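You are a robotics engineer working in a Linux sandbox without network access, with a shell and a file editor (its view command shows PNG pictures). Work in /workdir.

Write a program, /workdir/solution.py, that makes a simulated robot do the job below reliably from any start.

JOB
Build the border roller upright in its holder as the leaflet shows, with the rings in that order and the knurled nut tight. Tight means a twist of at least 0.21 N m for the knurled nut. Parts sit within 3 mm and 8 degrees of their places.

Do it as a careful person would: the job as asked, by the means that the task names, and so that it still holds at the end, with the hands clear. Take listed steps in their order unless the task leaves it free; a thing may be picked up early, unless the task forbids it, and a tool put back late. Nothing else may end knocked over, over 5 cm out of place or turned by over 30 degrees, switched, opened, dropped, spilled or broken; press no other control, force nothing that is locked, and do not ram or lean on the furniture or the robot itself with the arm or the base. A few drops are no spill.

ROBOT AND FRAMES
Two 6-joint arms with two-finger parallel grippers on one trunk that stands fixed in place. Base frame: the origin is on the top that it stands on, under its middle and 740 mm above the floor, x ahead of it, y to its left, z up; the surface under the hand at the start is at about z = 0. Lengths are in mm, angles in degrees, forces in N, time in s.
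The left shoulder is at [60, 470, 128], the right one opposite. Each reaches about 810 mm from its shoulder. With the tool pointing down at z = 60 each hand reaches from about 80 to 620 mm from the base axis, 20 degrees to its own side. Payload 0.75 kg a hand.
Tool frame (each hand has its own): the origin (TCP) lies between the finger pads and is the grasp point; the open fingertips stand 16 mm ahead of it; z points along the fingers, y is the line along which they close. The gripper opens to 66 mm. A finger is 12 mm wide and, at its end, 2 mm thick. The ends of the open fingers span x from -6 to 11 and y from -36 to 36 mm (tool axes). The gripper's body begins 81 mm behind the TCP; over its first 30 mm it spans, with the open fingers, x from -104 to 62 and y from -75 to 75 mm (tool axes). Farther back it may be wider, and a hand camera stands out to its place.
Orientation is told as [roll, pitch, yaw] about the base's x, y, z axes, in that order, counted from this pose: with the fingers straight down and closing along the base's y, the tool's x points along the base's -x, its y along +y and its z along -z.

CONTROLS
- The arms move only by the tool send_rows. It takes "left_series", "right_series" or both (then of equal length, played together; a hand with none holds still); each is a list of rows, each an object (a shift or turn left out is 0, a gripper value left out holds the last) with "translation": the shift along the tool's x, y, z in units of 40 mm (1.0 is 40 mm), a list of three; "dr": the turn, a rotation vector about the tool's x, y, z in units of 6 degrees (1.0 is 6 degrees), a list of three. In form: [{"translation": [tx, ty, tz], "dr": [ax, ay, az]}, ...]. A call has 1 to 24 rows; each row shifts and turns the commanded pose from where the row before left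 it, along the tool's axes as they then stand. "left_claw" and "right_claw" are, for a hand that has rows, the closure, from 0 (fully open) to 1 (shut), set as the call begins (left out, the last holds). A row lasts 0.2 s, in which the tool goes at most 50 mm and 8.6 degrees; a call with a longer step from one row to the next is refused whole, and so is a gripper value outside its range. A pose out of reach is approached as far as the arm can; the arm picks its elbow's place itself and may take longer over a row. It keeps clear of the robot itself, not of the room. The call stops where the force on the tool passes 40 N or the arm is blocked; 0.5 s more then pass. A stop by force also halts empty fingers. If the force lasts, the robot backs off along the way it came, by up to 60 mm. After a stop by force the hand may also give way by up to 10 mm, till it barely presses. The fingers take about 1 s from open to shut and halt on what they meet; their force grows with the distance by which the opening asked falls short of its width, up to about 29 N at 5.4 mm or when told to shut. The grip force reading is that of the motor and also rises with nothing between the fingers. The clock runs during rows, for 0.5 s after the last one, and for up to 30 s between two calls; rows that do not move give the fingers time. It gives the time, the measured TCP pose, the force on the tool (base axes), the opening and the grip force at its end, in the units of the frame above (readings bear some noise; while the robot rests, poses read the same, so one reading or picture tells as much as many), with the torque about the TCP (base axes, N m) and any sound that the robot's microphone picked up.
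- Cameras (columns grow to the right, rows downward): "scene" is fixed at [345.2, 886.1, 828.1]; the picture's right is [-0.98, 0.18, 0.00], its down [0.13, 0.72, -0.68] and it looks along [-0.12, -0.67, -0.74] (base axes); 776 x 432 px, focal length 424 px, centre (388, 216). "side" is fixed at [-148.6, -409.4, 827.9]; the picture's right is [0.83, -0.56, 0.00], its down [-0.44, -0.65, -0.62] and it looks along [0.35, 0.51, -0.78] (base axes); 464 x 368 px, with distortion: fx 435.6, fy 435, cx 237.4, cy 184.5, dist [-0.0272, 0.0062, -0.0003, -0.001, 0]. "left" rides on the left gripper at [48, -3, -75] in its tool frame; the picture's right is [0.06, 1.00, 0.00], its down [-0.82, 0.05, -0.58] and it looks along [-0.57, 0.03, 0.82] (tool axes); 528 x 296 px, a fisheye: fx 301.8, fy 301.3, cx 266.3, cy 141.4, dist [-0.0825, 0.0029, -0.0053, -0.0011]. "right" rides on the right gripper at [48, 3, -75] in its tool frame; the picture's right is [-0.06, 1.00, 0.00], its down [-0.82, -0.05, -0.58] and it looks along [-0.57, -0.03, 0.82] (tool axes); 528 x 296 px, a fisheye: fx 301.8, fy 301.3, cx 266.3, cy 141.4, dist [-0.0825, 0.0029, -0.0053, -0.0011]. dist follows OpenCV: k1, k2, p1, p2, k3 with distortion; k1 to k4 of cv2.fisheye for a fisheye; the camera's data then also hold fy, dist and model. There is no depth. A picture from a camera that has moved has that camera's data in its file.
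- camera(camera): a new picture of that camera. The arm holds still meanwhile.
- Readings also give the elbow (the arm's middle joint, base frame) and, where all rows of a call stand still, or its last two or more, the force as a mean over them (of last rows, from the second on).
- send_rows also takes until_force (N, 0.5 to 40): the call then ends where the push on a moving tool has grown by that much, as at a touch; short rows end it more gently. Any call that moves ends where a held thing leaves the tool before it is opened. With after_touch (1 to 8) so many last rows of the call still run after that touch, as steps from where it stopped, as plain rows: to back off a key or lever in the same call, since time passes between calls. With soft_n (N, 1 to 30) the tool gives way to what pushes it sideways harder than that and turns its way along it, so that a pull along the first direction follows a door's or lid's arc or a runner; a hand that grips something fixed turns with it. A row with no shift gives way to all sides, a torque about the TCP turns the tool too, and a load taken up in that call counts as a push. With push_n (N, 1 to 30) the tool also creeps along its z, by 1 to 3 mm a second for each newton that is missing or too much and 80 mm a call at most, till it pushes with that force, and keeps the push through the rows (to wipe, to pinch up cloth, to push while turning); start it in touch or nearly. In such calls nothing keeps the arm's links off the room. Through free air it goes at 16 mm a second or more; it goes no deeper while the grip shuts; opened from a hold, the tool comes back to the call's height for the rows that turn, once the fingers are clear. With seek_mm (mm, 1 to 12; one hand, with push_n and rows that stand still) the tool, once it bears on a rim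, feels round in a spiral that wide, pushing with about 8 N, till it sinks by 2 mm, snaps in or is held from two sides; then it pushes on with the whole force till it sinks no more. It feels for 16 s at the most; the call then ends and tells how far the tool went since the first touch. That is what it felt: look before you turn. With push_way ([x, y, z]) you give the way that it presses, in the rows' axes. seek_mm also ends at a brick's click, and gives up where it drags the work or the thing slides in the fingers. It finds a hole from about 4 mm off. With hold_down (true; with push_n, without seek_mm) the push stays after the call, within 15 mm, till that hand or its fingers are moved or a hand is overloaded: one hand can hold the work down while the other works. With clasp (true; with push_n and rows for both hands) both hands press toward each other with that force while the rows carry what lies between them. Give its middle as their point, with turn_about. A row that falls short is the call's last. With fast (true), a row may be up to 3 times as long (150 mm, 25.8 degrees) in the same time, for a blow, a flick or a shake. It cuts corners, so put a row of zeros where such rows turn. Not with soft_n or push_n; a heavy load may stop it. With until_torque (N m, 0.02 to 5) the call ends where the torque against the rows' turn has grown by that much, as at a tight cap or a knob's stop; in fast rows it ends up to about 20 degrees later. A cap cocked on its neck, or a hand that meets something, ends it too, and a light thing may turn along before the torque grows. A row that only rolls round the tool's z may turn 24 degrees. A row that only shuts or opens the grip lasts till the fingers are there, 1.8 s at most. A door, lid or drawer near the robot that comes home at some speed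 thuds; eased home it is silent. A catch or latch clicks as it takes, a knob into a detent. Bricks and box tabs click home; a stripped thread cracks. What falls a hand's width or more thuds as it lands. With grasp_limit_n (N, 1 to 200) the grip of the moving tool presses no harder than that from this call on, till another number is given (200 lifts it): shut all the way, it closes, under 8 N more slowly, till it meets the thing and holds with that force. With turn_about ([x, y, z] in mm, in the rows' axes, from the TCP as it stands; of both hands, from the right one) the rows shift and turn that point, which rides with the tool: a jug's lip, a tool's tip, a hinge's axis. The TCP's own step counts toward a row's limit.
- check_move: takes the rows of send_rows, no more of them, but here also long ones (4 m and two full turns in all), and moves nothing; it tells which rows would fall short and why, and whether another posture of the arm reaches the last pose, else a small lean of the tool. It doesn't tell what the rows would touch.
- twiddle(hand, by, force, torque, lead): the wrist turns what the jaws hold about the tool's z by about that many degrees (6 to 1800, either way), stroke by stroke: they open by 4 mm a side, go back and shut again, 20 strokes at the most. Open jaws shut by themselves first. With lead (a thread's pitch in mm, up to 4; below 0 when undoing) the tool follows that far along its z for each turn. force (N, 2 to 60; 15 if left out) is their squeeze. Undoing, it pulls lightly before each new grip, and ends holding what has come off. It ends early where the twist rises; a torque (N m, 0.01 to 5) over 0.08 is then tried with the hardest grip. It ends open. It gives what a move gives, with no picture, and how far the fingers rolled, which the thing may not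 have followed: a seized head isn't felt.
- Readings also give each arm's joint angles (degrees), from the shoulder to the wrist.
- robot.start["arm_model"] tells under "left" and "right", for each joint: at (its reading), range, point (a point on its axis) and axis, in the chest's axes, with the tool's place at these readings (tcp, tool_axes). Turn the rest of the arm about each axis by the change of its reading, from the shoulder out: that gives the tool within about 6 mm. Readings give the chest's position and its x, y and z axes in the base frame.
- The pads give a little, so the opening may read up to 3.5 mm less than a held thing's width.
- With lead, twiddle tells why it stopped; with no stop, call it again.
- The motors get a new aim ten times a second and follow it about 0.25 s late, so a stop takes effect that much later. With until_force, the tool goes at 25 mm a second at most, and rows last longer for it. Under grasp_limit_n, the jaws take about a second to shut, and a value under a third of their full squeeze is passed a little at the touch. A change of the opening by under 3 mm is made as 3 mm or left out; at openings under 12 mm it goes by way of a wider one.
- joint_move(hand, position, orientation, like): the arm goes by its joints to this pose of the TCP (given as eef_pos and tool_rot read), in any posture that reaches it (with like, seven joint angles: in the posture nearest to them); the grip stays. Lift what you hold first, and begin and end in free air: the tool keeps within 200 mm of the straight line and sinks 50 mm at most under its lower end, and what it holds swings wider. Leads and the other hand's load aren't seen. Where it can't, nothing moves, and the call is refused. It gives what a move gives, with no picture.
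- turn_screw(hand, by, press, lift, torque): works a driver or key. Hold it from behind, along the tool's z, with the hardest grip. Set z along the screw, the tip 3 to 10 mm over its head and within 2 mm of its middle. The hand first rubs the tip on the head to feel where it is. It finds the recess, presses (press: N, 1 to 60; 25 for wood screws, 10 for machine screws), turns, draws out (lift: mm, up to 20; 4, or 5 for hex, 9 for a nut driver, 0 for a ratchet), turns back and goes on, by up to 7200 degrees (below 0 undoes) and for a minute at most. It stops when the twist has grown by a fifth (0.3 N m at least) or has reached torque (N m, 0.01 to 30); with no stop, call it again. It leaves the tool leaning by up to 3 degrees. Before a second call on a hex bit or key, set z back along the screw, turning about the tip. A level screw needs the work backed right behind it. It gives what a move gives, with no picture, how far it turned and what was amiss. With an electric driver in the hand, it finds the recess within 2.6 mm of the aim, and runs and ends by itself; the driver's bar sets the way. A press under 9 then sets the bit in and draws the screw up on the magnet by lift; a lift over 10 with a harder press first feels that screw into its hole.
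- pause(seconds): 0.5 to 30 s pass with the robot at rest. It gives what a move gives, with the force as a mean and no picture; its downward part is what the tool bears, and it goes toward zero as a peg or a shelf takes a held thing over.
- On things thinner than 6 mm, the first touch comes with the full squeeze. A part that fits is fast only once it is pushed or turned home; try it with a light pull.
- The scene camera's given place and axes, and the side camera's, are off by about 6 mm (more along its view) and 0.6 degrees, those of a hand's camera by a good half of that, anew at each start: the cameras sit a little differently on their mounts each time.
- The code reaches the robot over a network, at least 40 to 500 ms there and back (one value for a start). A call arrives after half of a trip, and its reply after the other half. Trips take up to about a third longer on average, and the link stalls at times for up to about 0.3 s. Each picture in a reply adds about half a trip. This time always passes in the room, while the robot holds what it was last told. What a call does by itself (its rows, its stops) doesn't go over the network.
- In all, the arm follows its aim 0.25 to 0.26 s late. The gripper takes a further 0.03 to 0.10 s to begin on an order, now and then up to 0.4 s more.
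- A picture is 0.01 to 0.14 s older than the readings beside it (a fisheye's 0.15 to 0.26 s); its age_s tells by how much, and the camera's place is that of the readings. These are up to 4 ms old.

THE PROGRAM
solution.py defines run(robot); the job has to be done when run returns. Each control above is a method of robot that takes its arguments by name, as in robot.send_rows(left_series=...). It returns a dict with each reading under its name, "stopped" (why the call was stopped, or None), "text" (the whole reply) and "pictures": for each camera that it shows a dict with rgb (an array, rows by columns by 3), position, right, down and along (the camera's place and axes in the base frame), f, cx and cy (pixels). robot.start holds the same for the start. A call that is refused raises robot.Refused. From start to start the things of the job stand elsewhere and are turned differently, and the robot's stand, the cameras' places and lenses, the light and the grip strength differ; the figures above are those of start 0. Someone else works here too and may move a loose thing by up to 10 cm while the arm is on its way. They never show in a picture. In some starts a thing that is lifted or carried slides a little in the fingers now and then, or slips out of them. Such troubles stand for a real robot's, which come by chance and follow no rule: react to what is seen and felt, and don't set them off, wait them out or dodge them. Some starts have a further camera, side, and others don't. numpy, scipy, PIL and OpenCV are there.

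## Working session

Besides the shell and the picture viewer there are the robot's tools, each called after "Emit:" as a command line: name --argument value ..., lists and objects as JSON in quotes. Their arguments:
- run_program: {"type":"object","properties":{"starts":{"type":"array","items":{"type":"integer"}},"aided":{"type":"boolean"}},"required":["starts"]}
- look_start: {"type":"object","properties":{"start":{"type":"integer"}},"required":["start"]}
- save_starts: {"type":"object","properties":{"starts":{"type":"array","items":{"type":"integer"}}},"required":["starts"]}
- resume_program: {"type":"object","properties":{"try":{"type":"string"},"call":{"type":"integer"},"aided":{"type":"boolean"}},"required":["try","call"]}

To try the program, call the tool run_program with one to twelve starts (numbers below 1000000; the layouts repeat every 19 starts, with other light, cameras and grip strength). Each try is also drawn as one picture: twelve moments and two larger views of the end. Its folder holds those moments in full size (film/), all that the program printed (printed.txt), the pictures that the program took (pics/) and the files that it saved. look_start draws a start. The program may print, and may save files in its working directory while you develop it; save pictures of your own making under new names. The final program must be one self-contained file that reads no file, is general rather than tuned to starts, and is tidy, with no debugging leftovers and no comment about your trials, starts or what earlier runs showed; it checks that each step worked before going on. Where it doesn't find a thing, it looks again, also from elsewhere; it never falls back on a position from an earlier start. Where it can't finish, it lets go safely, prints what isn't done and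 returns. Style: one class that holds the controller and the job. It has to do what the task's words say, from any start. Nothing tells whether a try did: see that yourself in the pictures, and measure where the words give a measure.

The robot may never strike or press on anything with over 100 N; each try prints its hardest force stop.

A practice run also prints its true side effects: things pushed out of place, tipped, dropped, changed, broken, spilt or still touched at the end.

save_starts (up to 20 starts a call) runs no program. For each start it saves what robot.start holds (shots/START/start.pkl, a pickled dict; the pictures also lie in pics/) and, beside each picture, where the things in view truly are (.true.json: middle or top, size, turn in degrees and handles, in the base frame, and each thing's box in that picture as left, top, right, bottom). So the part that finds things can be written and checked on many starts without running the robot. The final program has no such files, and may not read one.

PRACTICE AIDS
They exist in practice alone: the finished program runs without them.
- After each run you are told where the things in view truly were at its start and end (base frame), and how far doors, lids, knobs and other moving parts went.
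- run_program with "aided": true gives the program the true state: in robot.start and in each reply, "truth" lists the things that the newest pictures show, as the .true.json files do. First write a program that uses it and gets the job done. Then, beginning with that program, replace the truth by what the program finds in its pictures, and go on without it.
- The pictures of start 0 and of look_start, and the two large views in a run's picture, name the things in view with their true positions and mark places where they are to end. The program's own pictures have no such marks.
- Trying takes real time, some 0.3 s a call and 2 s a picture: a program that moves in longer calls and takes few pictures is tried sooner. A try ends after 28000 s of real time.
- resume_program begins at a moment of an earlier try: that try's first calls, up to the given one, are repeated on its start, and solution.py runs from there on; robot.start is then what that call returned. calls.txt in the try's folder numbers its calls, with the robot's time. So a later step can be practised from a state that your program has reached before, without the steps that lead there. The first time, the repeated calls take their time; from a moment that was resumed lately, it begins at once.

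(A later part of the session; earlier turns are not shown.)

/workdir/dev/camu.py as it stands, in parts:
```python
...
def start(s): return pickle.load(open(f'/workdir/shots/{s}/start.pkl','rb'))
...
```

```bash
cd /workdir; ls; ls dev runs src; cat dev/base0.py; cat dev/kin.py; cat dev/camu.py
```

```text
dev
pics
runs
shots
solution.py
src
start0
dev:
ba.py
ba_run.py
ba_run2.py
base0.py
camu.py
cover.py
e1.py
e2.py
e3.py
e4.py
fr.py
grip.py
kfit.py
kfit2.py
kin.py
mont.py
rect.py

runs:
002_start0
003_start0
004_start10
005_start10

src:
import numpy as np, cv2, pickle, json
from scipy.spatial.transform import Rotation as Rot
from PIL import Image
R0=np.diag([-1.,1,-1])
def rpy(r,p,y): return Rot.from_euler('xyz',[r,p,y],degrees=True).as_matrix()@R0
def torpy(R): return Rot.from_matrix(R@R0).as_euler('xyz',degrees=True)
class B:
    def __init__(s,robot):
        s.r=robot; s.last=robot.start; s.n=0; s.log=[]
        s.cmd={h:s.pose(h) for h in('left','right')}
    def pose(s,h): return np.array(s.last[h+'_eef_pos'],float), rpy(*s.last[h+'_tool_rot'])
    def call(s,name,**k):
        o=getattr(s.r,name)(**k)
        if 'left_eef_pos' in o: s.last=o
        s.log.append((name,k,o))
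        return o
    def rows(s,p0,Ra,p1,Rb,step=40,ang=7):
        rv=Rot.from_matrix(Ra.T@Rb).as_rotvec(degrees=True)
        n=int(max(1,np.ceil(np.linalg.norm(p1-p0)/step),np.ceil(np.linalg.norm(rv)/ang)))
        out=[];R=Ra
        for i in range(n):
            out.append({'translation':list(R.T@(p1-p0)/n/40),'dr':list(rv/n/6)})
            R=R@Rot.from_rotvec(rv/n,degrees=True).as_matrix()
        return out
    def go(s,h,p,R,frm='cmd',step=40,ang=7,**k):
        p=np.array(p,float)
        p0,Ra=s.cmd[h] if frm=='cmd' else s.pose(h)
        rows=s.rows(p0,Ra,p,R,step,ang)
        for i in range(0,len(rows),24):
            o=s.call('send_rows',**{h+'_series':rows[i:i+24]},**k)
        s.cmd[h]=(p,R)
        print(h,'want',np.round(p,1),np.round(torpy(R),1),'got',o[h+'_eef_pos'],o[h+'_tool_rot'],'F',o[h+'_ft_force'],'t',o['clock'],o['stopped'],list(o.get('pictures',{})))
        return o
    def cam(s,c): return s.call('camera',camera=c)
    def save(s):
        pickle.dump(s.log,open('log.pkl','wb'))
import numpy as np
from scipy.spatial.transform import Rotation as Rot
def rotm(ax,a):
    K=np.array([[0,-ax[2],ax[1]],[ax[2],0,-ax[0]],[-ax[1],ax[0],0]]);return np.eye(3)+np.sin(a)*K+(1-np.cos(a))*K@K
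IDX=[0,1,3,4,5,6]
class Arm:
    def __init__(s,m,chest):
        s.q0=np.array(m['at'])[IDX];s.pt=np.array(m['point'])[IDX]+chest;a=np.array(m['axis'])[IDX];s.ax=a/np.linalg.norm(a,axis=1)[:,None]
        s.tcp=np.array(m['tcp'])+chest;s.R=Rot.from_matrix(np.array(m['tool_axes']).T).as_matrix()
    def fk(s,q,full=False):
        R=np.eye(3);t=np.zeros(3);pts=[];axs=[]
        for p,a,d in zip(s.pt,s.ax,np.radians(q-s.q0)):
            pts.append(R@p+t);axs.append(R@a);M=rotm(a,d);t=t+R@(p-M@p);R=R@M
        if full: return R@s.tcp+t,R@s.R,np.array(pts),np.array(axs)
        return R@s.tcp+t,R@s.R
    def ik(s,p,R,q):
        q=np.array(q,float)
        for _ in range(60):
            a,Ra,pts,axs=s.fk(q,True);e=np.r_[p-a,Rot.from_matrix(R@Ra.T).as_rotvec()*200]
            if np.abs(e).max()<.005: break
            J=np.c_[np.cross(axs,a-pts),axs*200].T
            d=np.degrees(np.linalg.solve(J.T@J+np.eye(6)*1,J.T@e));q+=d*min(1,20/np.abs(d).max())
        return q
import numpy as np, cv2, json, pickle
def campose(c): return np.array(c['position'],float), np.stack([c['right'],c['down'],c['along']],1).astype(float)
def proj_c(c,X):
    X=np.asarray(X,float)
    fx=c['f'];fy=c.get('fy',fx);m=c.get('model')
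    if m=='fisheye':
        r=np.hypot(X[...,0],X[...,1]);th=np.arctan2(r,X[...,2]);k=c['dist'];t2=th*th
        s=th*(1+t2*(k[0]+t2*(k[1]+t2*(k[2]+t2*k[3]))))/np.maximum(r,1e-9)
        x=X[...,0]*s;y=X[...,1]*s
    else:
        x=X[...,0]/X[...,2];y=X[...,1]/X[...,2]
        if m:
            k1,k2,p1,p2,k3=c['dist'];r2=x*x+y*y;g=1+r2*(k1+r2*(k2+r2*k3))
            x,y=x*g+2*p1*x*y+p2*(r2+2*x*x),y*g+p1*(r2+2*y*y)+2*p2*x*y
    return np.stack([c['cx']+fx*x,c['cy']+fy*y],-1)
def proj(c,P):
    p,R=campose(c);return proj_c(c,(np.asarray(P,float)-p)@R)
def ray_c(c,uv):
    uv=np.asarray(uv,float);fx=c['f'];fy=c.get('fy',fx);m=c.get('model')
    x=(uv[...,0]-c['cx'])/fx;y=(uv[...,1]-c['cy'])/fy
    if m=='fisheye':
        rd=np.hypot(x,y);th=rd.copy();k=c['dist']
        for _ in range(12):
            t2=th*th;th=rd/(1+t2*(k[0]+t2*(k[1]+t2*(k[2]+t2*k[3]))))
        s=np.sin(th)/np.maximum(rd,1e-9)
        return np.stack([x*s,y*s,np.cos(th)],-1)
    if m:
        k1,k2,p1,p2,k3=c['dist'];x0,y0=x,y
        for _ in range(8):
            r2=x*x+y*y;g=1+r2*(k1+r2*(k2+r2*k3))
            x,y=(x0-2*p1*x*y-p2*(r2+2*x*x))/g,(y0-p1*(r2+2*y*y)-2*p2*x*y)/g
    d=np.stack([x,y,np.ones_like(x)],-1);return d/np.linalg.norm(d,axis=-1,keepdims=True)
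def ray(c,uv):
    p,R=campose(c);return ray_c(c,uv)@R.T
def hit(c,uv,z):
    p,R=campose(c);d=ray(c,uv);return p+d*((z-p[2])/d[...,2])[...,None]
def start(s): return pickle.load(open(f'/workdir/shots/{s}/start.pkl','rb'))
def truth(s):
    return json.load(open(f'/workdir/shots/{s}/pics/000_scene.true.json'))['things']
```

```bash
cd /workdir; cat dev/ba.py; cat dev/rect.py; cat dev/mont.py; cat dev/grip.py; cat dev/e4.py
```

```text
from rect import *
from scipy.spatial.transform import Rotation as Rot
from scipy.optimize import least_squares
from scipy import sparse
def rz(a): return Rot.from_euler('z',a,degrees=True).as_matrix()
D0=dict(px=45,py=55,pt=6,pr=2.,b=22,hb=30,s=9.4,bx=33,by=43,wr=7.5,wz=7,rr=24.3,rh=9.3,dr=25.3,sr=19.)
def square(hx,hy,z,n,lim=.85):
    t=np.linspace(-lim,lim,n);P=[];T=[];N=[]
    for sx in(1,-1):
        P+=[np.c_[np.full(n,sx*hx),t*hy,np.full(n,z)],np.c_[t*hx,np.full(n,sx*hy),np.full(n,z)]]
        T+=[np.tile([0,1,0],(n,1)),np.tile([1,0,0],(n,1))];N+=[np.tile([sx,0,0],(n,1)),np.tile([0,sx,0],(n,1))]
    return np.vstack(P).astype(float),np.vstack(T).astype(float),np.vstack(N).astype(float)
def circle(r,z,n,c=(0,0)):
    a=np.arange(n)*2*np.pi/n;N=np.c_[np.cos(a),np.sin(a),0*a]
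    return N*r+[c[0],c[1],z],np.c_[-N[:,1],N[:,0],0*a],N
def holder(D,eye):
    out=[]
    P,T,N=square(D['b'],D['b'],D['hb'],14);out.append((P,T,np.ones(len(P),bool),0))
    P,T,N=square(D['s'],D['s'],D['hb'],6,.75);out.append((P,T,np.ones(len(P),bool),1))
    def clear(P):
        ok=np.ones(len(P),bool)
        for f in np.linspace(0,1,6):
            z=P[:,2]+(D0['hb']-P[:,2])*f;Q=P+(eye-P)*((z-P[:,2])/(eye[2]-P[:,2]))[:,None]
            ok&=np.abs(Q[:,:2]).max(1)>D0['b']+3
        return ok
    r=D['pr'];P,T,N=square(D['px']-r,D['py']-r,0,20,.9)
    near=((eye-P)*N).sum(1)>0
    P[:,2]=np.where(near,r,D['pt']-r);n=np.cross(T,eye-P);n/=np.linalg.norm(n,axis=1)[:,None];n*=np.sign((n*N).sum(1))[:,None]
    P=P+n*r;out.append((P,T,clear(P),2))
    for sx in(1,-1):
        for sy in(1,-1):
            P,T,N=circle(D['wr'],D['wz'],16,(sx*D['bx'],sy*D['by']))
            v=eye-P;far=(v*N).sum(1)/v[:,2]
            out.append((P,T,clear(P)&(far>-.3),3))
    return out
def things(D,truth,eye):
    out=[]
    for t in truth:
        n=t['name'];c=t['centre']
        if n.endswith('ring'): r,z,k=D['rr'],16,4
        elif n=='spacer': r,z,k=D['sr'],10,5
        else: continue
        P,T,N=circle(r,z,36,c[:2]);ok=np.ones(36,bool)
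        if k==5:
            near=((eye-P)*N).sum(1)>0;P[near,2]=0
        out.append((P,T,ok,k))
    return out
def model(D,H,truth,eye):
    R=rz(H[2]);o=np.array([H[0],H[1],0])
    parts=[(P@R.T+o,T@R.T,ok,k) for P,T,ok,k in holder(D,(eye-o)@R)]+things(D,truth,eye)
    return np.vstack([p[0] for p in parts]),np.vstack([p[1] for p in parts]),np.concatenate([p[2] for p in parts]),np.concatenate([np.full(len(p[0]),p[3]) for p in parts])
def samp(im,uv): 
    s=uv.shape[:-1];u=uv.reshape(-1,uv.shape[-2],2).astype(np.float32)
    o=cv2.remap(im,u[...,0],u[...,1],cv2.INTER_LINEAR,borderMode=cv2.BORDER_REPLICATE);return o.reshape(s+o.shape[2:])
def pn(c,p,R,P,T):
    uv=proj_c(c,(P-p)@R);t=proj_c(c,(P+T*.1-p)@R)-uv;t/=np.linalg.norm(t,axis=1)[:,None]+1e-12
    return uv,np.c_[-t[:,1],t[:,0]]
def fmask(ims):
    m=np.max([cv2.blur(i.max(2),(3,3)) for i in ims],0)<90
    return cv2.dilate(m.astype(np.uint8),np.ones((9,9)))==0
def valid(mask,uv):
    h,w=mask.shape;u=np.round(uv).astype(int);ok=(u[:,0]>3)&(u[:,0]<w-4)&(u[:,1]>3)&(u[:,1]<h-4)
    return ok&mask[np.clip(u[:,1],0,h-1),np.clip(u[:,0],0,w-1)]
def search(im,uv,n,rng):
    s=np.arange(-rng-1,rng+1.01,.5);pr=samp(im,uv[:,None]+n[:,None]*s[None,:,None])
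    g=np.linalg.norm(pr[:,3:]-pr[:,:-3],axis=2);s=(s[3:]+s[:-3])/2
    pk=np.zeros_like(g);pk[:,1:-1]=np.where((g[:,1:-1]>=g[:,2:])&(g[:,1:-1]>=g[:,:-2]),g[:,1:-1],0)
    i=np.clip(np.argmax(pk*np.exp(-.5*(s/rng)**2),1),1,len(s)-2);k=np.arange(len(i))
    a,b,c=g[k,i-1],g[k,i],g[k,i+1];d=.5*(a-c)/np.minimum(a-2*b+c,-1e-6)
    return s[i]+.5*np.clip(d,-1,1),pk[k,i]
def prep(c): return cv2.GaussianBlur(c['rgb'].astype(np.float32),(0,0),.6)
def coarse(c,im,mask,p,R,P,T,rng=44):
    gx=cv2.Sobel(im,-1,1,0)/8;gy=cv2.Sobel(im,-1,0,1)/8
    G=[cv2.GaussianBlur(np.minimum(np.linalg.norm(gx*np.cos(a)+gy*np.sin(a),axis=2),12)-.7*np.minimum(np.linalg.norm(-gx*np.sin(a)+gy*np.cos(a),axis=2),12),(0,0),1.5)*mask for a in np.arange(8)*np.pi/8]
    G=np.pad(np.array(G),((0,0),(2*rng,2*rng),(2*rng,2*rng)));best=(-1,)
    for ro in (-6,-4,-2,0,2,4,6):
      for sc in(-12,-6,0,6,12):
        R2=R@rz(ro);p2=p+R[:,2]*sc;uv,n=pn(c,p2,R2,P,T);b=np.round(np.arctan2(n[:,1],n[:,0])/np.pi*8).astype(int)%8;u=np.round(uv).astype(int)
        S=np.zeros((2*rng+1,2*rng+1),np.float32)
        for (x,y),k in zip(u,b):
            if -rng<=x<528+rng and -rng<=y<296+rng: S+=G[k,y+rng:y+3*rng+1,x+rng:x+3*rng+1]
        j=np.unravel_index(S.argmax(),S.shape)
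        if S.max()>best[0]: best=(S.max(),R2,p2,np.array(j[::-1])-rng,uv.mean(0))
    _,R2,p2,d,m=best
    a,b=ray_c(c,m+d),ray_c(c,m);ax=np.cross(a,b)
    return p2,R2@Rot.from_rotvec(ax).as_matrix()
def fitpose(c,im,mask,p,R,fn,stages):
    for rng,sel in stages:
        P,T,ok,K=fn(p);uv,n=pn(c,p,R,P,T);ok=ok&valid(mask,uv)&np.isin(K,sel)&(((P-p)@R)[:,2]>0)
        if ok.sum()<20: return None
        d,g=search(im,uv,n,rng);ok&=g>8;tg=uv+n*d[:,None]
        p0,R0=campose(c)
        def res(x):
            R2=R@Rot.from_rotvec(x[3:]/200).as_matrix()
            return np.r_[((proj_c(c,(P[ok]-p-x[:3])@R2)-tg[ok])*n[ok]).sum(1),(p+x[:3]-p0)/(15 if rng>2.5 else 100)]
        r=least_squares(res,np.zeros(6),loss='cauchy',f_scale=rng/5);p=p+r.x[:3];R=R@Rot.from_rotvec(r.x[3:]/200).as_matrix()
    return p,R,ok,tg,n,r.fun[:-3],K
def draw(c,p,R,P,ok,z=2):
    im=cv2.resize(c['rgb'],None,fx=z,fy=z,interpolation=cv2.INTER_CUBIC)
    for u in proj_c(c,(P[ok]-p)@R): cv2.circle(im,tuple(np.round(((u+.5)*z-.5)*16).astype(int)),12,(255,0,0),-1,cv2.LINE_AA,4)
    return im
from camu import *
from PIL import Image
def rectify(c,cx,cy,z,half,res):
    n=int(2*half/res); g=(np.arange(n)-n/2+.5)*res
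    X,Y=np.meshgrid(cx-g,cy-g,indexing='ij')
    uv=proj(c,np.stack([X,Y,np.full_like(X,z)],-1)).astype(np.float32)
    return cv2.remap(c['rgb'],uv[...,0],uv[...,1],cv2.INTER_CUBIC)
def pics(run):
    L=pickle.load(open(f'/workdir/runs/{run}/log.pkl','rb'));out=[];last=None
    for n,k,o in L:
        if 'left_eef_pos' in o: last=o
        if n=='camera': out.append((k['camera'],o['pictures'][k['camera']],last,o.get('truth')))
    return out
import sys
from PIL import Image, ImageDraw
def mont(files,out,cols=3,scale=1.0,rot=False,label=True,crop=None):
    ims=[Image.open(f).convert('RGB') for f in files]
    if crop: ims=[i.crop(crop) for i in ims]
    if rot: ims=[i.rotate(180) for i in ims]
    if scale!=1: ims=[i.resize((int(i.width*scale),int(i.height*scale)),Image.LANCZOS) for i in ims]
    w=max(i.width for i in ims);h=max(i.height for i in ims)
    rows=(len(ims)+cols-1)//cols
    W=Image.new('RGB',(w*cols,h*rows))
    d=ImageDraw.Draw(W)
    for k,i in enumerate(ims):
        W.paste(i,((k%cols)*w,(k//cols)*h))
        if label: d.text(((k%cols)*w+3,(k//cols)*h+3),files[k].split('/')[-1],fill=(255,255,0))
    W.save(out)
if __name__=='__main__':
    import argparse
    a=argparse.ArgumentParser();a.add_argument('out');a.add_argument('files',nargs='+');a.add_argument('-c',type=int,default=3);a.add_argument('-s',type=float,default=1);a.add_argument('-r',action='store_true');a.add_argument('--crop',type=int,nargs=4)
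    x=a.parse_args();mont(x.files,x.out,x.c,x.s,x.r,crop=x.crop)
from rect import *
from kin import *
st=start(10);P=pics('005_start10')
cal={'left':([-.38,-.09,.03,.97,1.93,0],[1.28,2.52,6.59],[-.25,-.12,.42],[6.93,1.97,.87]),'right':([-.96,-.11,-.01,3.28,-.04,0],[.65,-1.13,1.35],[.01,.99,-1.41],[.55,-2.8,.52])}
M={'left':np.array([[0.0596, 0.9982, 0.0002], [-0.8166, 0.0489, -0.5751], [-0.5741, 0.0341, 0.8181]]).T,'right':np.array([[-0.0601, 0.9982, 0.0002], [-0.8167, -0.049, -0.5749], [-0.5739, -0.0347, 0.8182]]).T}
A={h:Arm(st['arm_model'][h],np.array([0,0,127.9])) for h in cal}
def tool(h,rd):
    p,R=A[h].fk(np.array(rd[h+'_joint angles'])[IDX]+cal[h][0]);return p+cal[h][3],R
ims=[]
for k,ax in((1,0),(3,1),(5,1)):
    h,c,rd,_=P[k];p,R=tool('right',rd);Rc=R@M['right'];pc=p+R@[48,3,-74.5]+Rc@cal['right'][1];Rc=Rc@Rot.from_rotvec(cal['right'][2],degrees=True).as_matrix()
    p,R=tool('left',rd);u=np.arange(-120,120,.45);z=np.arange(-260,40,.45);U,Z=np.meshgrid(u,z)
    X=p+U[...,None]*R[:,ax]+Z[...,None]*R[:,2];uv=proj_c(c,(X-pc)@Rc).astype(np.float32)
    im=cv2.remap(c['rgb'],uv[...,0],uv[...,1],cv2.INTER_CUBIC);im=((im/255.)**.55*255).astype(np.uint8)
    for g in range(-260,41,20): y=int((g+260)/.45);cv2.line(im,(0,y),(600,y),(255,255,0) if g else(255,0,0),1);cv2.putText(im,str(g),(0,y),0,.4,(255,255,255))
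    for g in range(-120,121,20): y=int((g+120)/.45);cv2.line(im,(y,0),(y,700),(255,255,0) if g else(255,0,0),1);cv2.putText(im,str(g),(y,12),0,.4,(255,255,255))
    ims.append(im);print('camera in tool frame',(pc-p)@R)
Image.fromarray(np.hstack(ims)).save('/tmp/m.png')
def run(robot):
    b=B(robot)
    A={h:Arm(robot.start['arm_model'][h],np.array([0,0,127.9])) for h in('left','right')}
    rng=np.random.default_rng(1)
    rec=[]
    def Q(h): return np.array(b.last[h+'_joint angles'])[IDX]
    def jm(h,q):
        p,R=A[h].fk(q);t=b.last['clock']
        o=b.call('joint_move',hand=h,position=list(p),orientation=list(torpy(R)),like=list(np.insert(q,2,0)))
        b.cmd[h]=(p,R);print('jm',np.round(q,1),np.round(Q(h)-q,1),round(o['clock']-t,1),o['stopped'],[l for l in o['text'].split('\n') if not l.startswith(('left','right','chest','clock'))])
    def rw(h,q):
        p,R=A[h].fk(q);rows=b.rows(*b.cmd[h],p,R,20,4)+[{}]
        b.call('send_rows',**{h+'_series':rows});b.cmd[h]=(p,R)
    jm('right',np.array([0,0,90,0,90,0.]))
    for h in('left','right'):
      for P,pit,yaw in (([330,0,190],-20,-60),([250,150,120],-20,-60),([150,250,60],0,0),([400,-20,70],-20,-50),([330,0,183],0,-60),([330,330,100],-20,30)):
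        sg=1 if h=='left' else -1
        q0=A[h].ik(np.array(P)*[1,sg,1],rpy(0,pit,yaw*sg),[50,20,60,0,80,0]);jm(h,q0+[0,-12,0,0,0,0]);jm(h,q0);q=q0.copy()
        for k in range(24):
            old=Q(h);qo=q.copy()
            q=q0+rng.uniform(-1,1,6)*[2,2,2,3,3,3] if k%3==0 else q+rng.uniform(-1,1,6)*.5
            rw(h,q);rec.append((h,qo,q,old,Q(h),b.last))
        jm(h,q0+[0,-12,0,0,0,0])
      jm(h,np.array([0,0,90,0,90,0.]))
    pickle.dump(rec,open('rec.pkl','wb'))
    # pictures of the left gripper
    for yaw in(0,-90,-45,90):
        jm('left',A['left'].ik(np.array([280,120,140.]),rpy(0,0,yaw),[50,20,60,0,80,50+yaw]))
        jm('right',A['right'].ik(np.array([280,-60,230.]),rpy(0,-55,90),[50,20,60,0,40,0]))
        b.call('pause',seconds=.5);b.cam('right')
        if yaw==0:
            b.call('send_rows',left_series=[{}]*6,left_claw=1);b.cam('right');b.cam('left')
            b.call('send_rows',left_series=[{}]*6,left_claw=0)
    b.save()
```

View /workdir/start0/pics/000_scene.png

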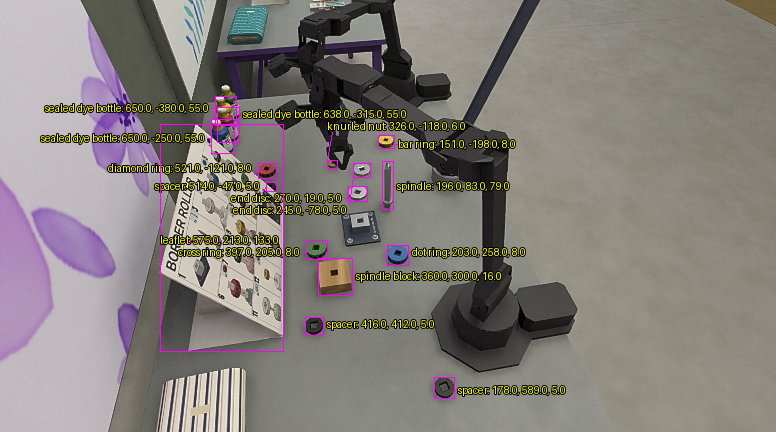

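```bash
cd /workdir/dev; python3 -c "
from camu import *
import glob
for s in range(19):
    T={}
    for f in glob.glob(f'/workdir/shots/{s}/pics/*.true.json'):
        for t in json.load(open(f))['things']:
            T[(t['name'],tuple(np.round(t['centre'][:2])))]=t
    o=[]
    for (n,c),t in sorted(T.items()):
        if 'bottle' in n: continue
        if n=='spindle block': o.insert(0,'H(%d,%d)'%(c[0]-80,c[1]-150));continue
        o.append('%s(%d,%d)'%({'spindle':'SP','leaflet':'LF','knurled nut':'N','end disc':'D','spacer':'s'}.get(n,n[:3]),c[0],c[1]))
    print(s,' '.join(o))
print(json.load(open('/workdir/shots/6/pics/000_scene.true.json'))['things'][:3])
"; ls ../runs/003_start0/pics ../runs/005_start10/pics | head -80
```

```text
0 H(280,150) bar(151,-198) cro(397,205) dia(521,-121) dot(203,258) D(245,-78) D(270,19) N(326,-118) LF(575,213) s(178,589) s(416,412) s(514,-47) SP(196,83)
1 H(280,50) bar(388,-111) cro(190,20) dia(379,-2) dot(89,122) D(220,-337) D(257,-148) N(333,-220) LF(574,3) s(283,275) s(315,345) s(363,121) SP(497,263)
2 H(280,100) bar(424,-200) cro(138,360) dia(258,1) dot(332,457) D(257,-140) D(391,-291) N(371,49) LF(547,112) s(153,-202) s(256,376) s(399,377) SP(169,97) str(620,600)
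3 H(230,100) bar(284,-27) cro(309,372) dia(158,-80) dot(112,304) D(63,-194) D(319,-174) N(403,-314) LF(509,160) s(94,123) s(268,453) s(319,115) SP(115,53) str(570,600)
4 H(330,0) bar(468,-392) cro(210,310) dia(358,-174) dot(121,141) D(139,-118) D(401,-264) N(547,-295) LF(610,-31) s(210,212) s(322,-375) s(470,237) SP(428,307)
5 H(280,50) bar(416,-157) cro(493,404) dia(282,-370) dot(327,-50) D(251,207) D(262,-188) N(21,-187) LF(574,36) s(221,300) s(221,374) s(403,-29) SP(310,125)
6 H(330,0) bar(396,-165) cro(444,13) dia(259,-230) dot(263,329) D(124,81) D(393,-248) N(471,-314) LF(631,33) s(267,185) s(304,-161) s(424,-94) SP(305,-158)
7 H(280,50) bar(396,97) cro(209,270) dia(187,-299) dot(121,246) D(81,-88) D(331,-169) N(402,-318) LF(567,-30) s(170,-195) s(184,19) s(274,409) SP(225,161)
8 H(330,0) bar(416,8) cro(350,381) dia(189,-324) dot(239,272) D(220,-106) D(286,-210) N(404,-205) LF(622,7) s(156,37) s(270,98) s(540,347) SP(259,-33)
9 H(330,0) bar(228,-13) cro(142,47) dia(377,-221) dot(421,325) D(315,-434) D(392,-106) N(474,-217) LF(629,-66) s(288,396) s(296,176) s(446,-278) SP(419,-14)
10 H(330,0) bar(246,76) cro(175,171) dia(323,-155) dot(250,300) D(199,-68) D(461,-341) N(287,-260) LF(630,-71) s(378,300) s(403,-54) s(407,-153) SP(544,226)
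11 H(180,150) bar(324,-214) cro(62,111) dia(190,-90) dot(297,202) D(126,18) D(270,78) N(198,-218) LF(480,105) s(109,195) s(234,399) s(281,1) SP(218,251)
12 H(330,-100) bar(555,-346) cro(305,292) dia(267,-205) dot(304,61) D(107,-285) D(232,-74) N(339,-177) LF(583,-40) s(110,-56) s(247,-394) s(434,-62) SP(132,182)
13 H(330,100) bar(104,-194) cro(401,118) dia(498,-138) dot(213,356) D(267,-29) D(330,-110) N(358,-217) LF(639,130) s(164,5) s(359,533) s(485,356) SP(261,235)
14 H(280,-50) bar(333,-264) cro(177,-92) dia(252,-363) dot(459,235) D(42,-243) D(247,-185) N(348,-365) LF(575,-131) s(156,271) s(370,273) s(442,-435) SP(116,115)
15 H(230,50) bar(339,68) cro(185,171) dia(172,-235) dot(268,329) D(139,-38) D(325,-300) N(268,-94) LF(520,-27) s(146,278) s(199,476) s(348,-146) SP(343,-85) str(570,550)
16 H(280,50) bar(253,-112) cro(433,333) dia(130,-222) dot(185,397) D(148,-145) D(290,-228) N(374,-385) LF(591,99) s(230,130) s(375,434) s(506,-160) SP(287,328)
17 H(330,0) bar(366,-168) cro(407,21) dia(425,-344) dot(225,39) D(272,-216) D(422,-251) N(527,-286) LF(634,-21) s(197,309) s(349,-89) s(360,249) SP(477,326)
18 H(280,50) bar(351,-183) cro(320,294) dia(456,-304) dot(134,139) D(173,-83) D(206,50) N(172,-322) LF(585,70) s(260,-152) s(348,-22) s(412,70) SP(123,288)
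[{'name': 'spindle', 'centre': [305.0, -158.0, 17.0], 'size': [30.0, 30.0, 157.0], 'yaw': -90.0, 'tilt': 90, 'foot_top_z': [2.0, 32.0], 'box': [311, 178, 332, 215]}, {'name': 'end disc', 'centre': [124.0, 81.0, 5.0], 'size': [51.0, 51.0, 10.0], 'yaw': 162.0, 'tilt': 0, 'foot_top_z': [0.0, 10.0], 'box': [412, 233, 435, 250]}, {'name': 'dot ring', 'centre': [263.0, 329.0, 8.0], 'size': [50.0, 50.0, 16.0], 'yaw': -100.0, 'tilt': 0, 'foot_top_z': [0.0, 16.0], 'box': [389, 321, 417, 346]}]
../runs/003_start0/pics:
000_left.json
000_left.png
000_right.json
000_right.png
000_scene.json
000_scene.png
000_side.json
000_side.png
004_left.json
004_left.png
007_left.json
007_left.png
009_left.json
009_left.png
012_left.json
012_left.png
015_left.json
015_left.png
018_left.json
018_left.png
022_left.json
022_left.png
026_left.json
026_left.png
028_left.json
028_left.png
030_left.json
030_left.png
034_right.json
034_right.png
036_right.json
036_right.png
038_right.json
038_right.png

../runs/005_start10/pics:
000_left.json
000_left.png
000_right.json
000_right.png
000_scene.json
000_scene.png
000_side.json
000_side.png
372_right.json
372_right.png
374_right.json
374_right.png
375_left.json
375_left.png
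380_right.json
380_right.png
384_right.json
384_right.png
388_right.json
388_right.png
```

```bash
cd /workdir/dev; python3 mont.py /tmp/m.png $(ls ../runs/003_start0/pics/*_left.png ../runs/003_start0/pics/*_right.png | head -12) -c 3 -r; cat ../runs/003_start0/pics/004_left.json
```

```text
{"position": [252.6, 153.9, 230.3], "right": [-0.0549, 0.9983, 0.0157], "down": [0.9805, 0.0509, 0.1899], "along": [0.1888, 0.0258, -0.9816], "f": 301.8, "cx": 266.3, "cy": 141.4, "fy": 301.3, "dist": [-0.0825, 0.0029, -0.0053, -0.0011], "model": "fisheye", "age_s": 0.201}
```

View /tmp/m.png

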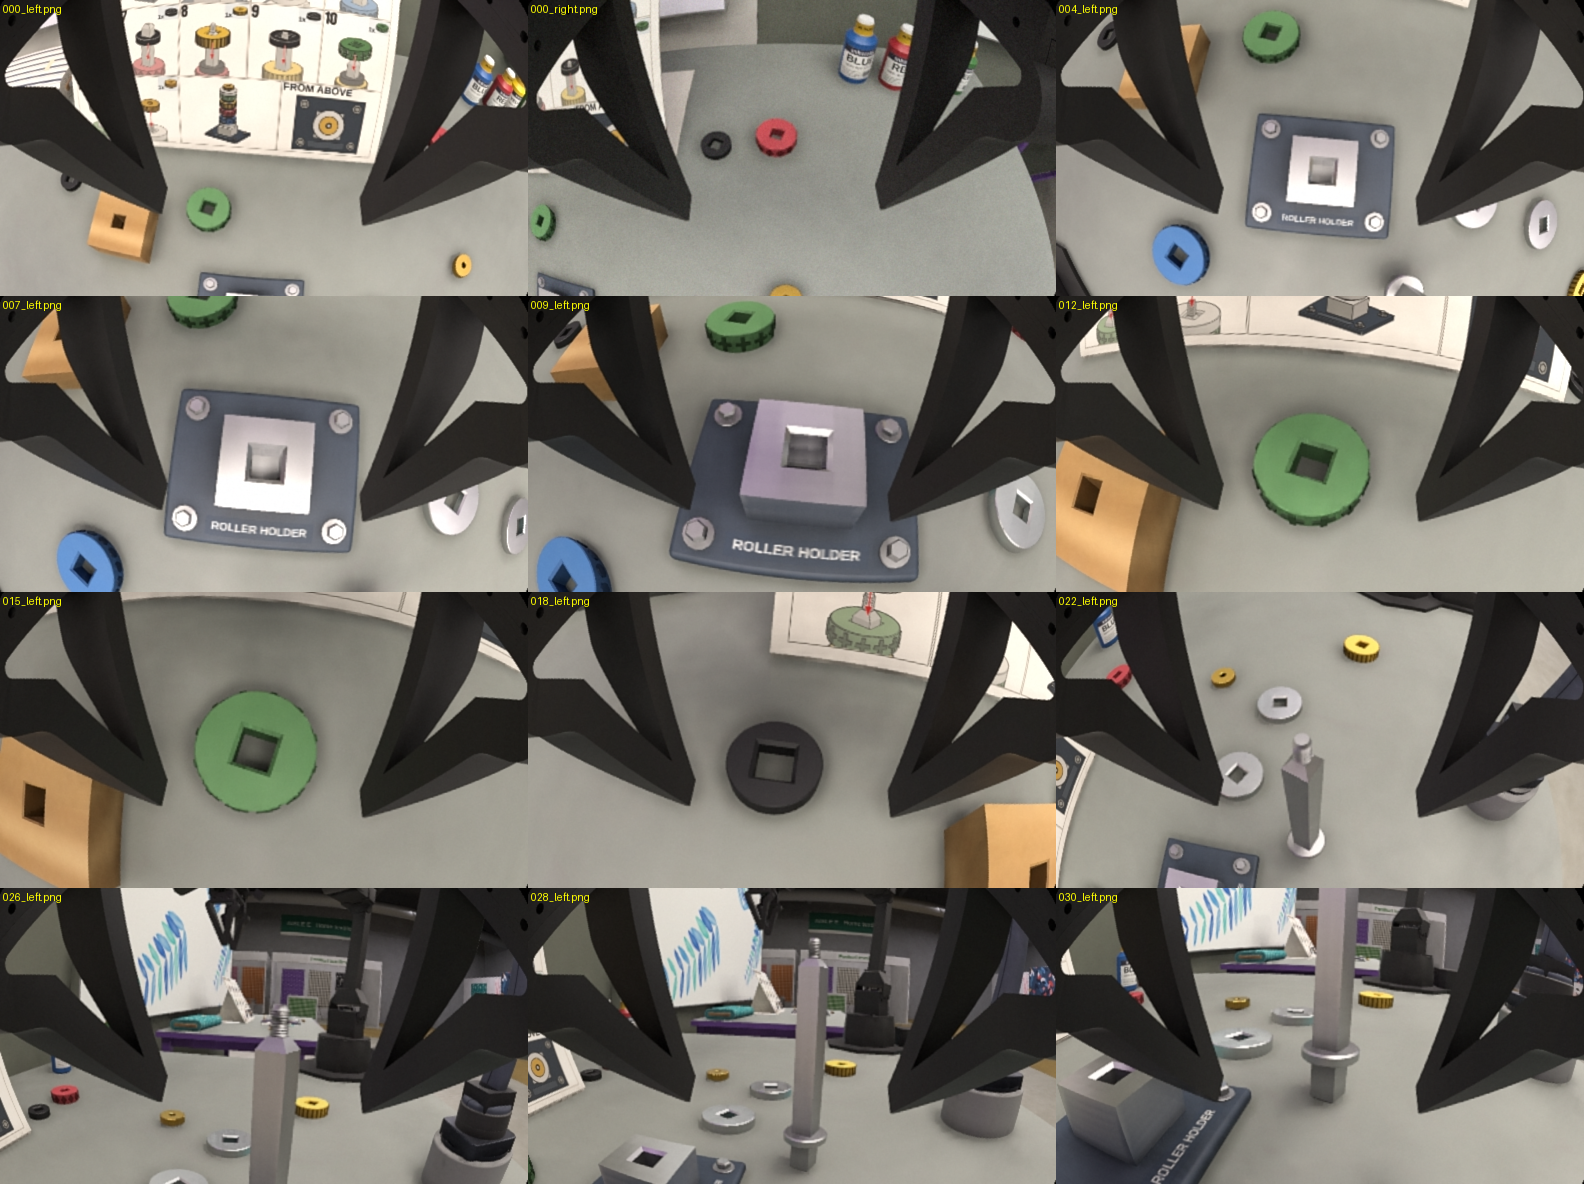

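```bash
cd /workdir/dev; python3 grip.py; python3 -c "
from camu import *
for s in (0,3,7,12,19):
    st=start(s);print(st['chest position'],st['chest axes'][0],st['arm_model']['left']['point'][1],st['arm_model']['right']['point'][1],st['left_eef_pos'],st['right_eef_pos'],list(st['pictures']))
print(st.keys())
"
```

```text
camera in tool frame [   6.9886521  -274.85014459  -96.46991374]
camera in tool frame [-275.17676663  -10.06335036  -98.09891969]
camera in tool frame [ 274.74667661    5.9711051  -100.78883819]
[-0.0, -0.0, 127.9] [1.0, 0.0004, 0.0] [60.0, 470.0, 0.0] [60.0, -470.0, 0.0] [320.1, 148.3, 245.5] [336.7, -104.5, 220.6] ['scene', 'right', 'left', 'side']
[0.0, -0.2, 128.2] [1.0, 0.0004, 0.0] [60.0, 470.0, 0.0] [60.0, -470.0, 0.0] [362.0, 260.3, 221.5] [287.9, -22.4, 219.5] ['scene', 'right', 'left', 'side']
[0.1, -0.0, 128.1] [1.0, 0.0, 0.0] [60.0, 470.0, 0.0] [60.0, -470.0, 0.0] [355.6, 218.2, 221.2] [281.8, -63.9, 275.6] ['scene', 'right', 'left', 'side']
[-0.0, 0.1, 128.0] [1.0, 0.0, 0.0] [60.0, 470.0, 0.0] [60.0, -470.0, 0.0] [337.6, 101.5, 220.5] [347.9, -230.7, 221.2] ['scene', 'right', 'left', 'side']
[-0.2, 0.1, 127.9] [1.0, 0.0004, 0.0] [60.0, 470.0, 0.0] [60.0, -470.0, 0.0] [317.8, 152.4, 242.6] [345.9, -69.9, 244.0] ['scene', 'right', 'left', 'side']
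dict_keys(['stopped', 'text', 'clock', 'left_eef_pos', 'left_tool_rot', 'left_ft_force', 'left_torque', 'left_opening', 'left_gripper_force', 'left_joint angles', 'left_elbow', 'right_eef_pos', 'right_tool_rot', 'right_ft_force', 'right_torque', 'right_opening', 'right_gripper_force', 'right_joint angles', 'right_elbow', 'chest position', 'chest axes', 'pictures', 'arm_model'])
```

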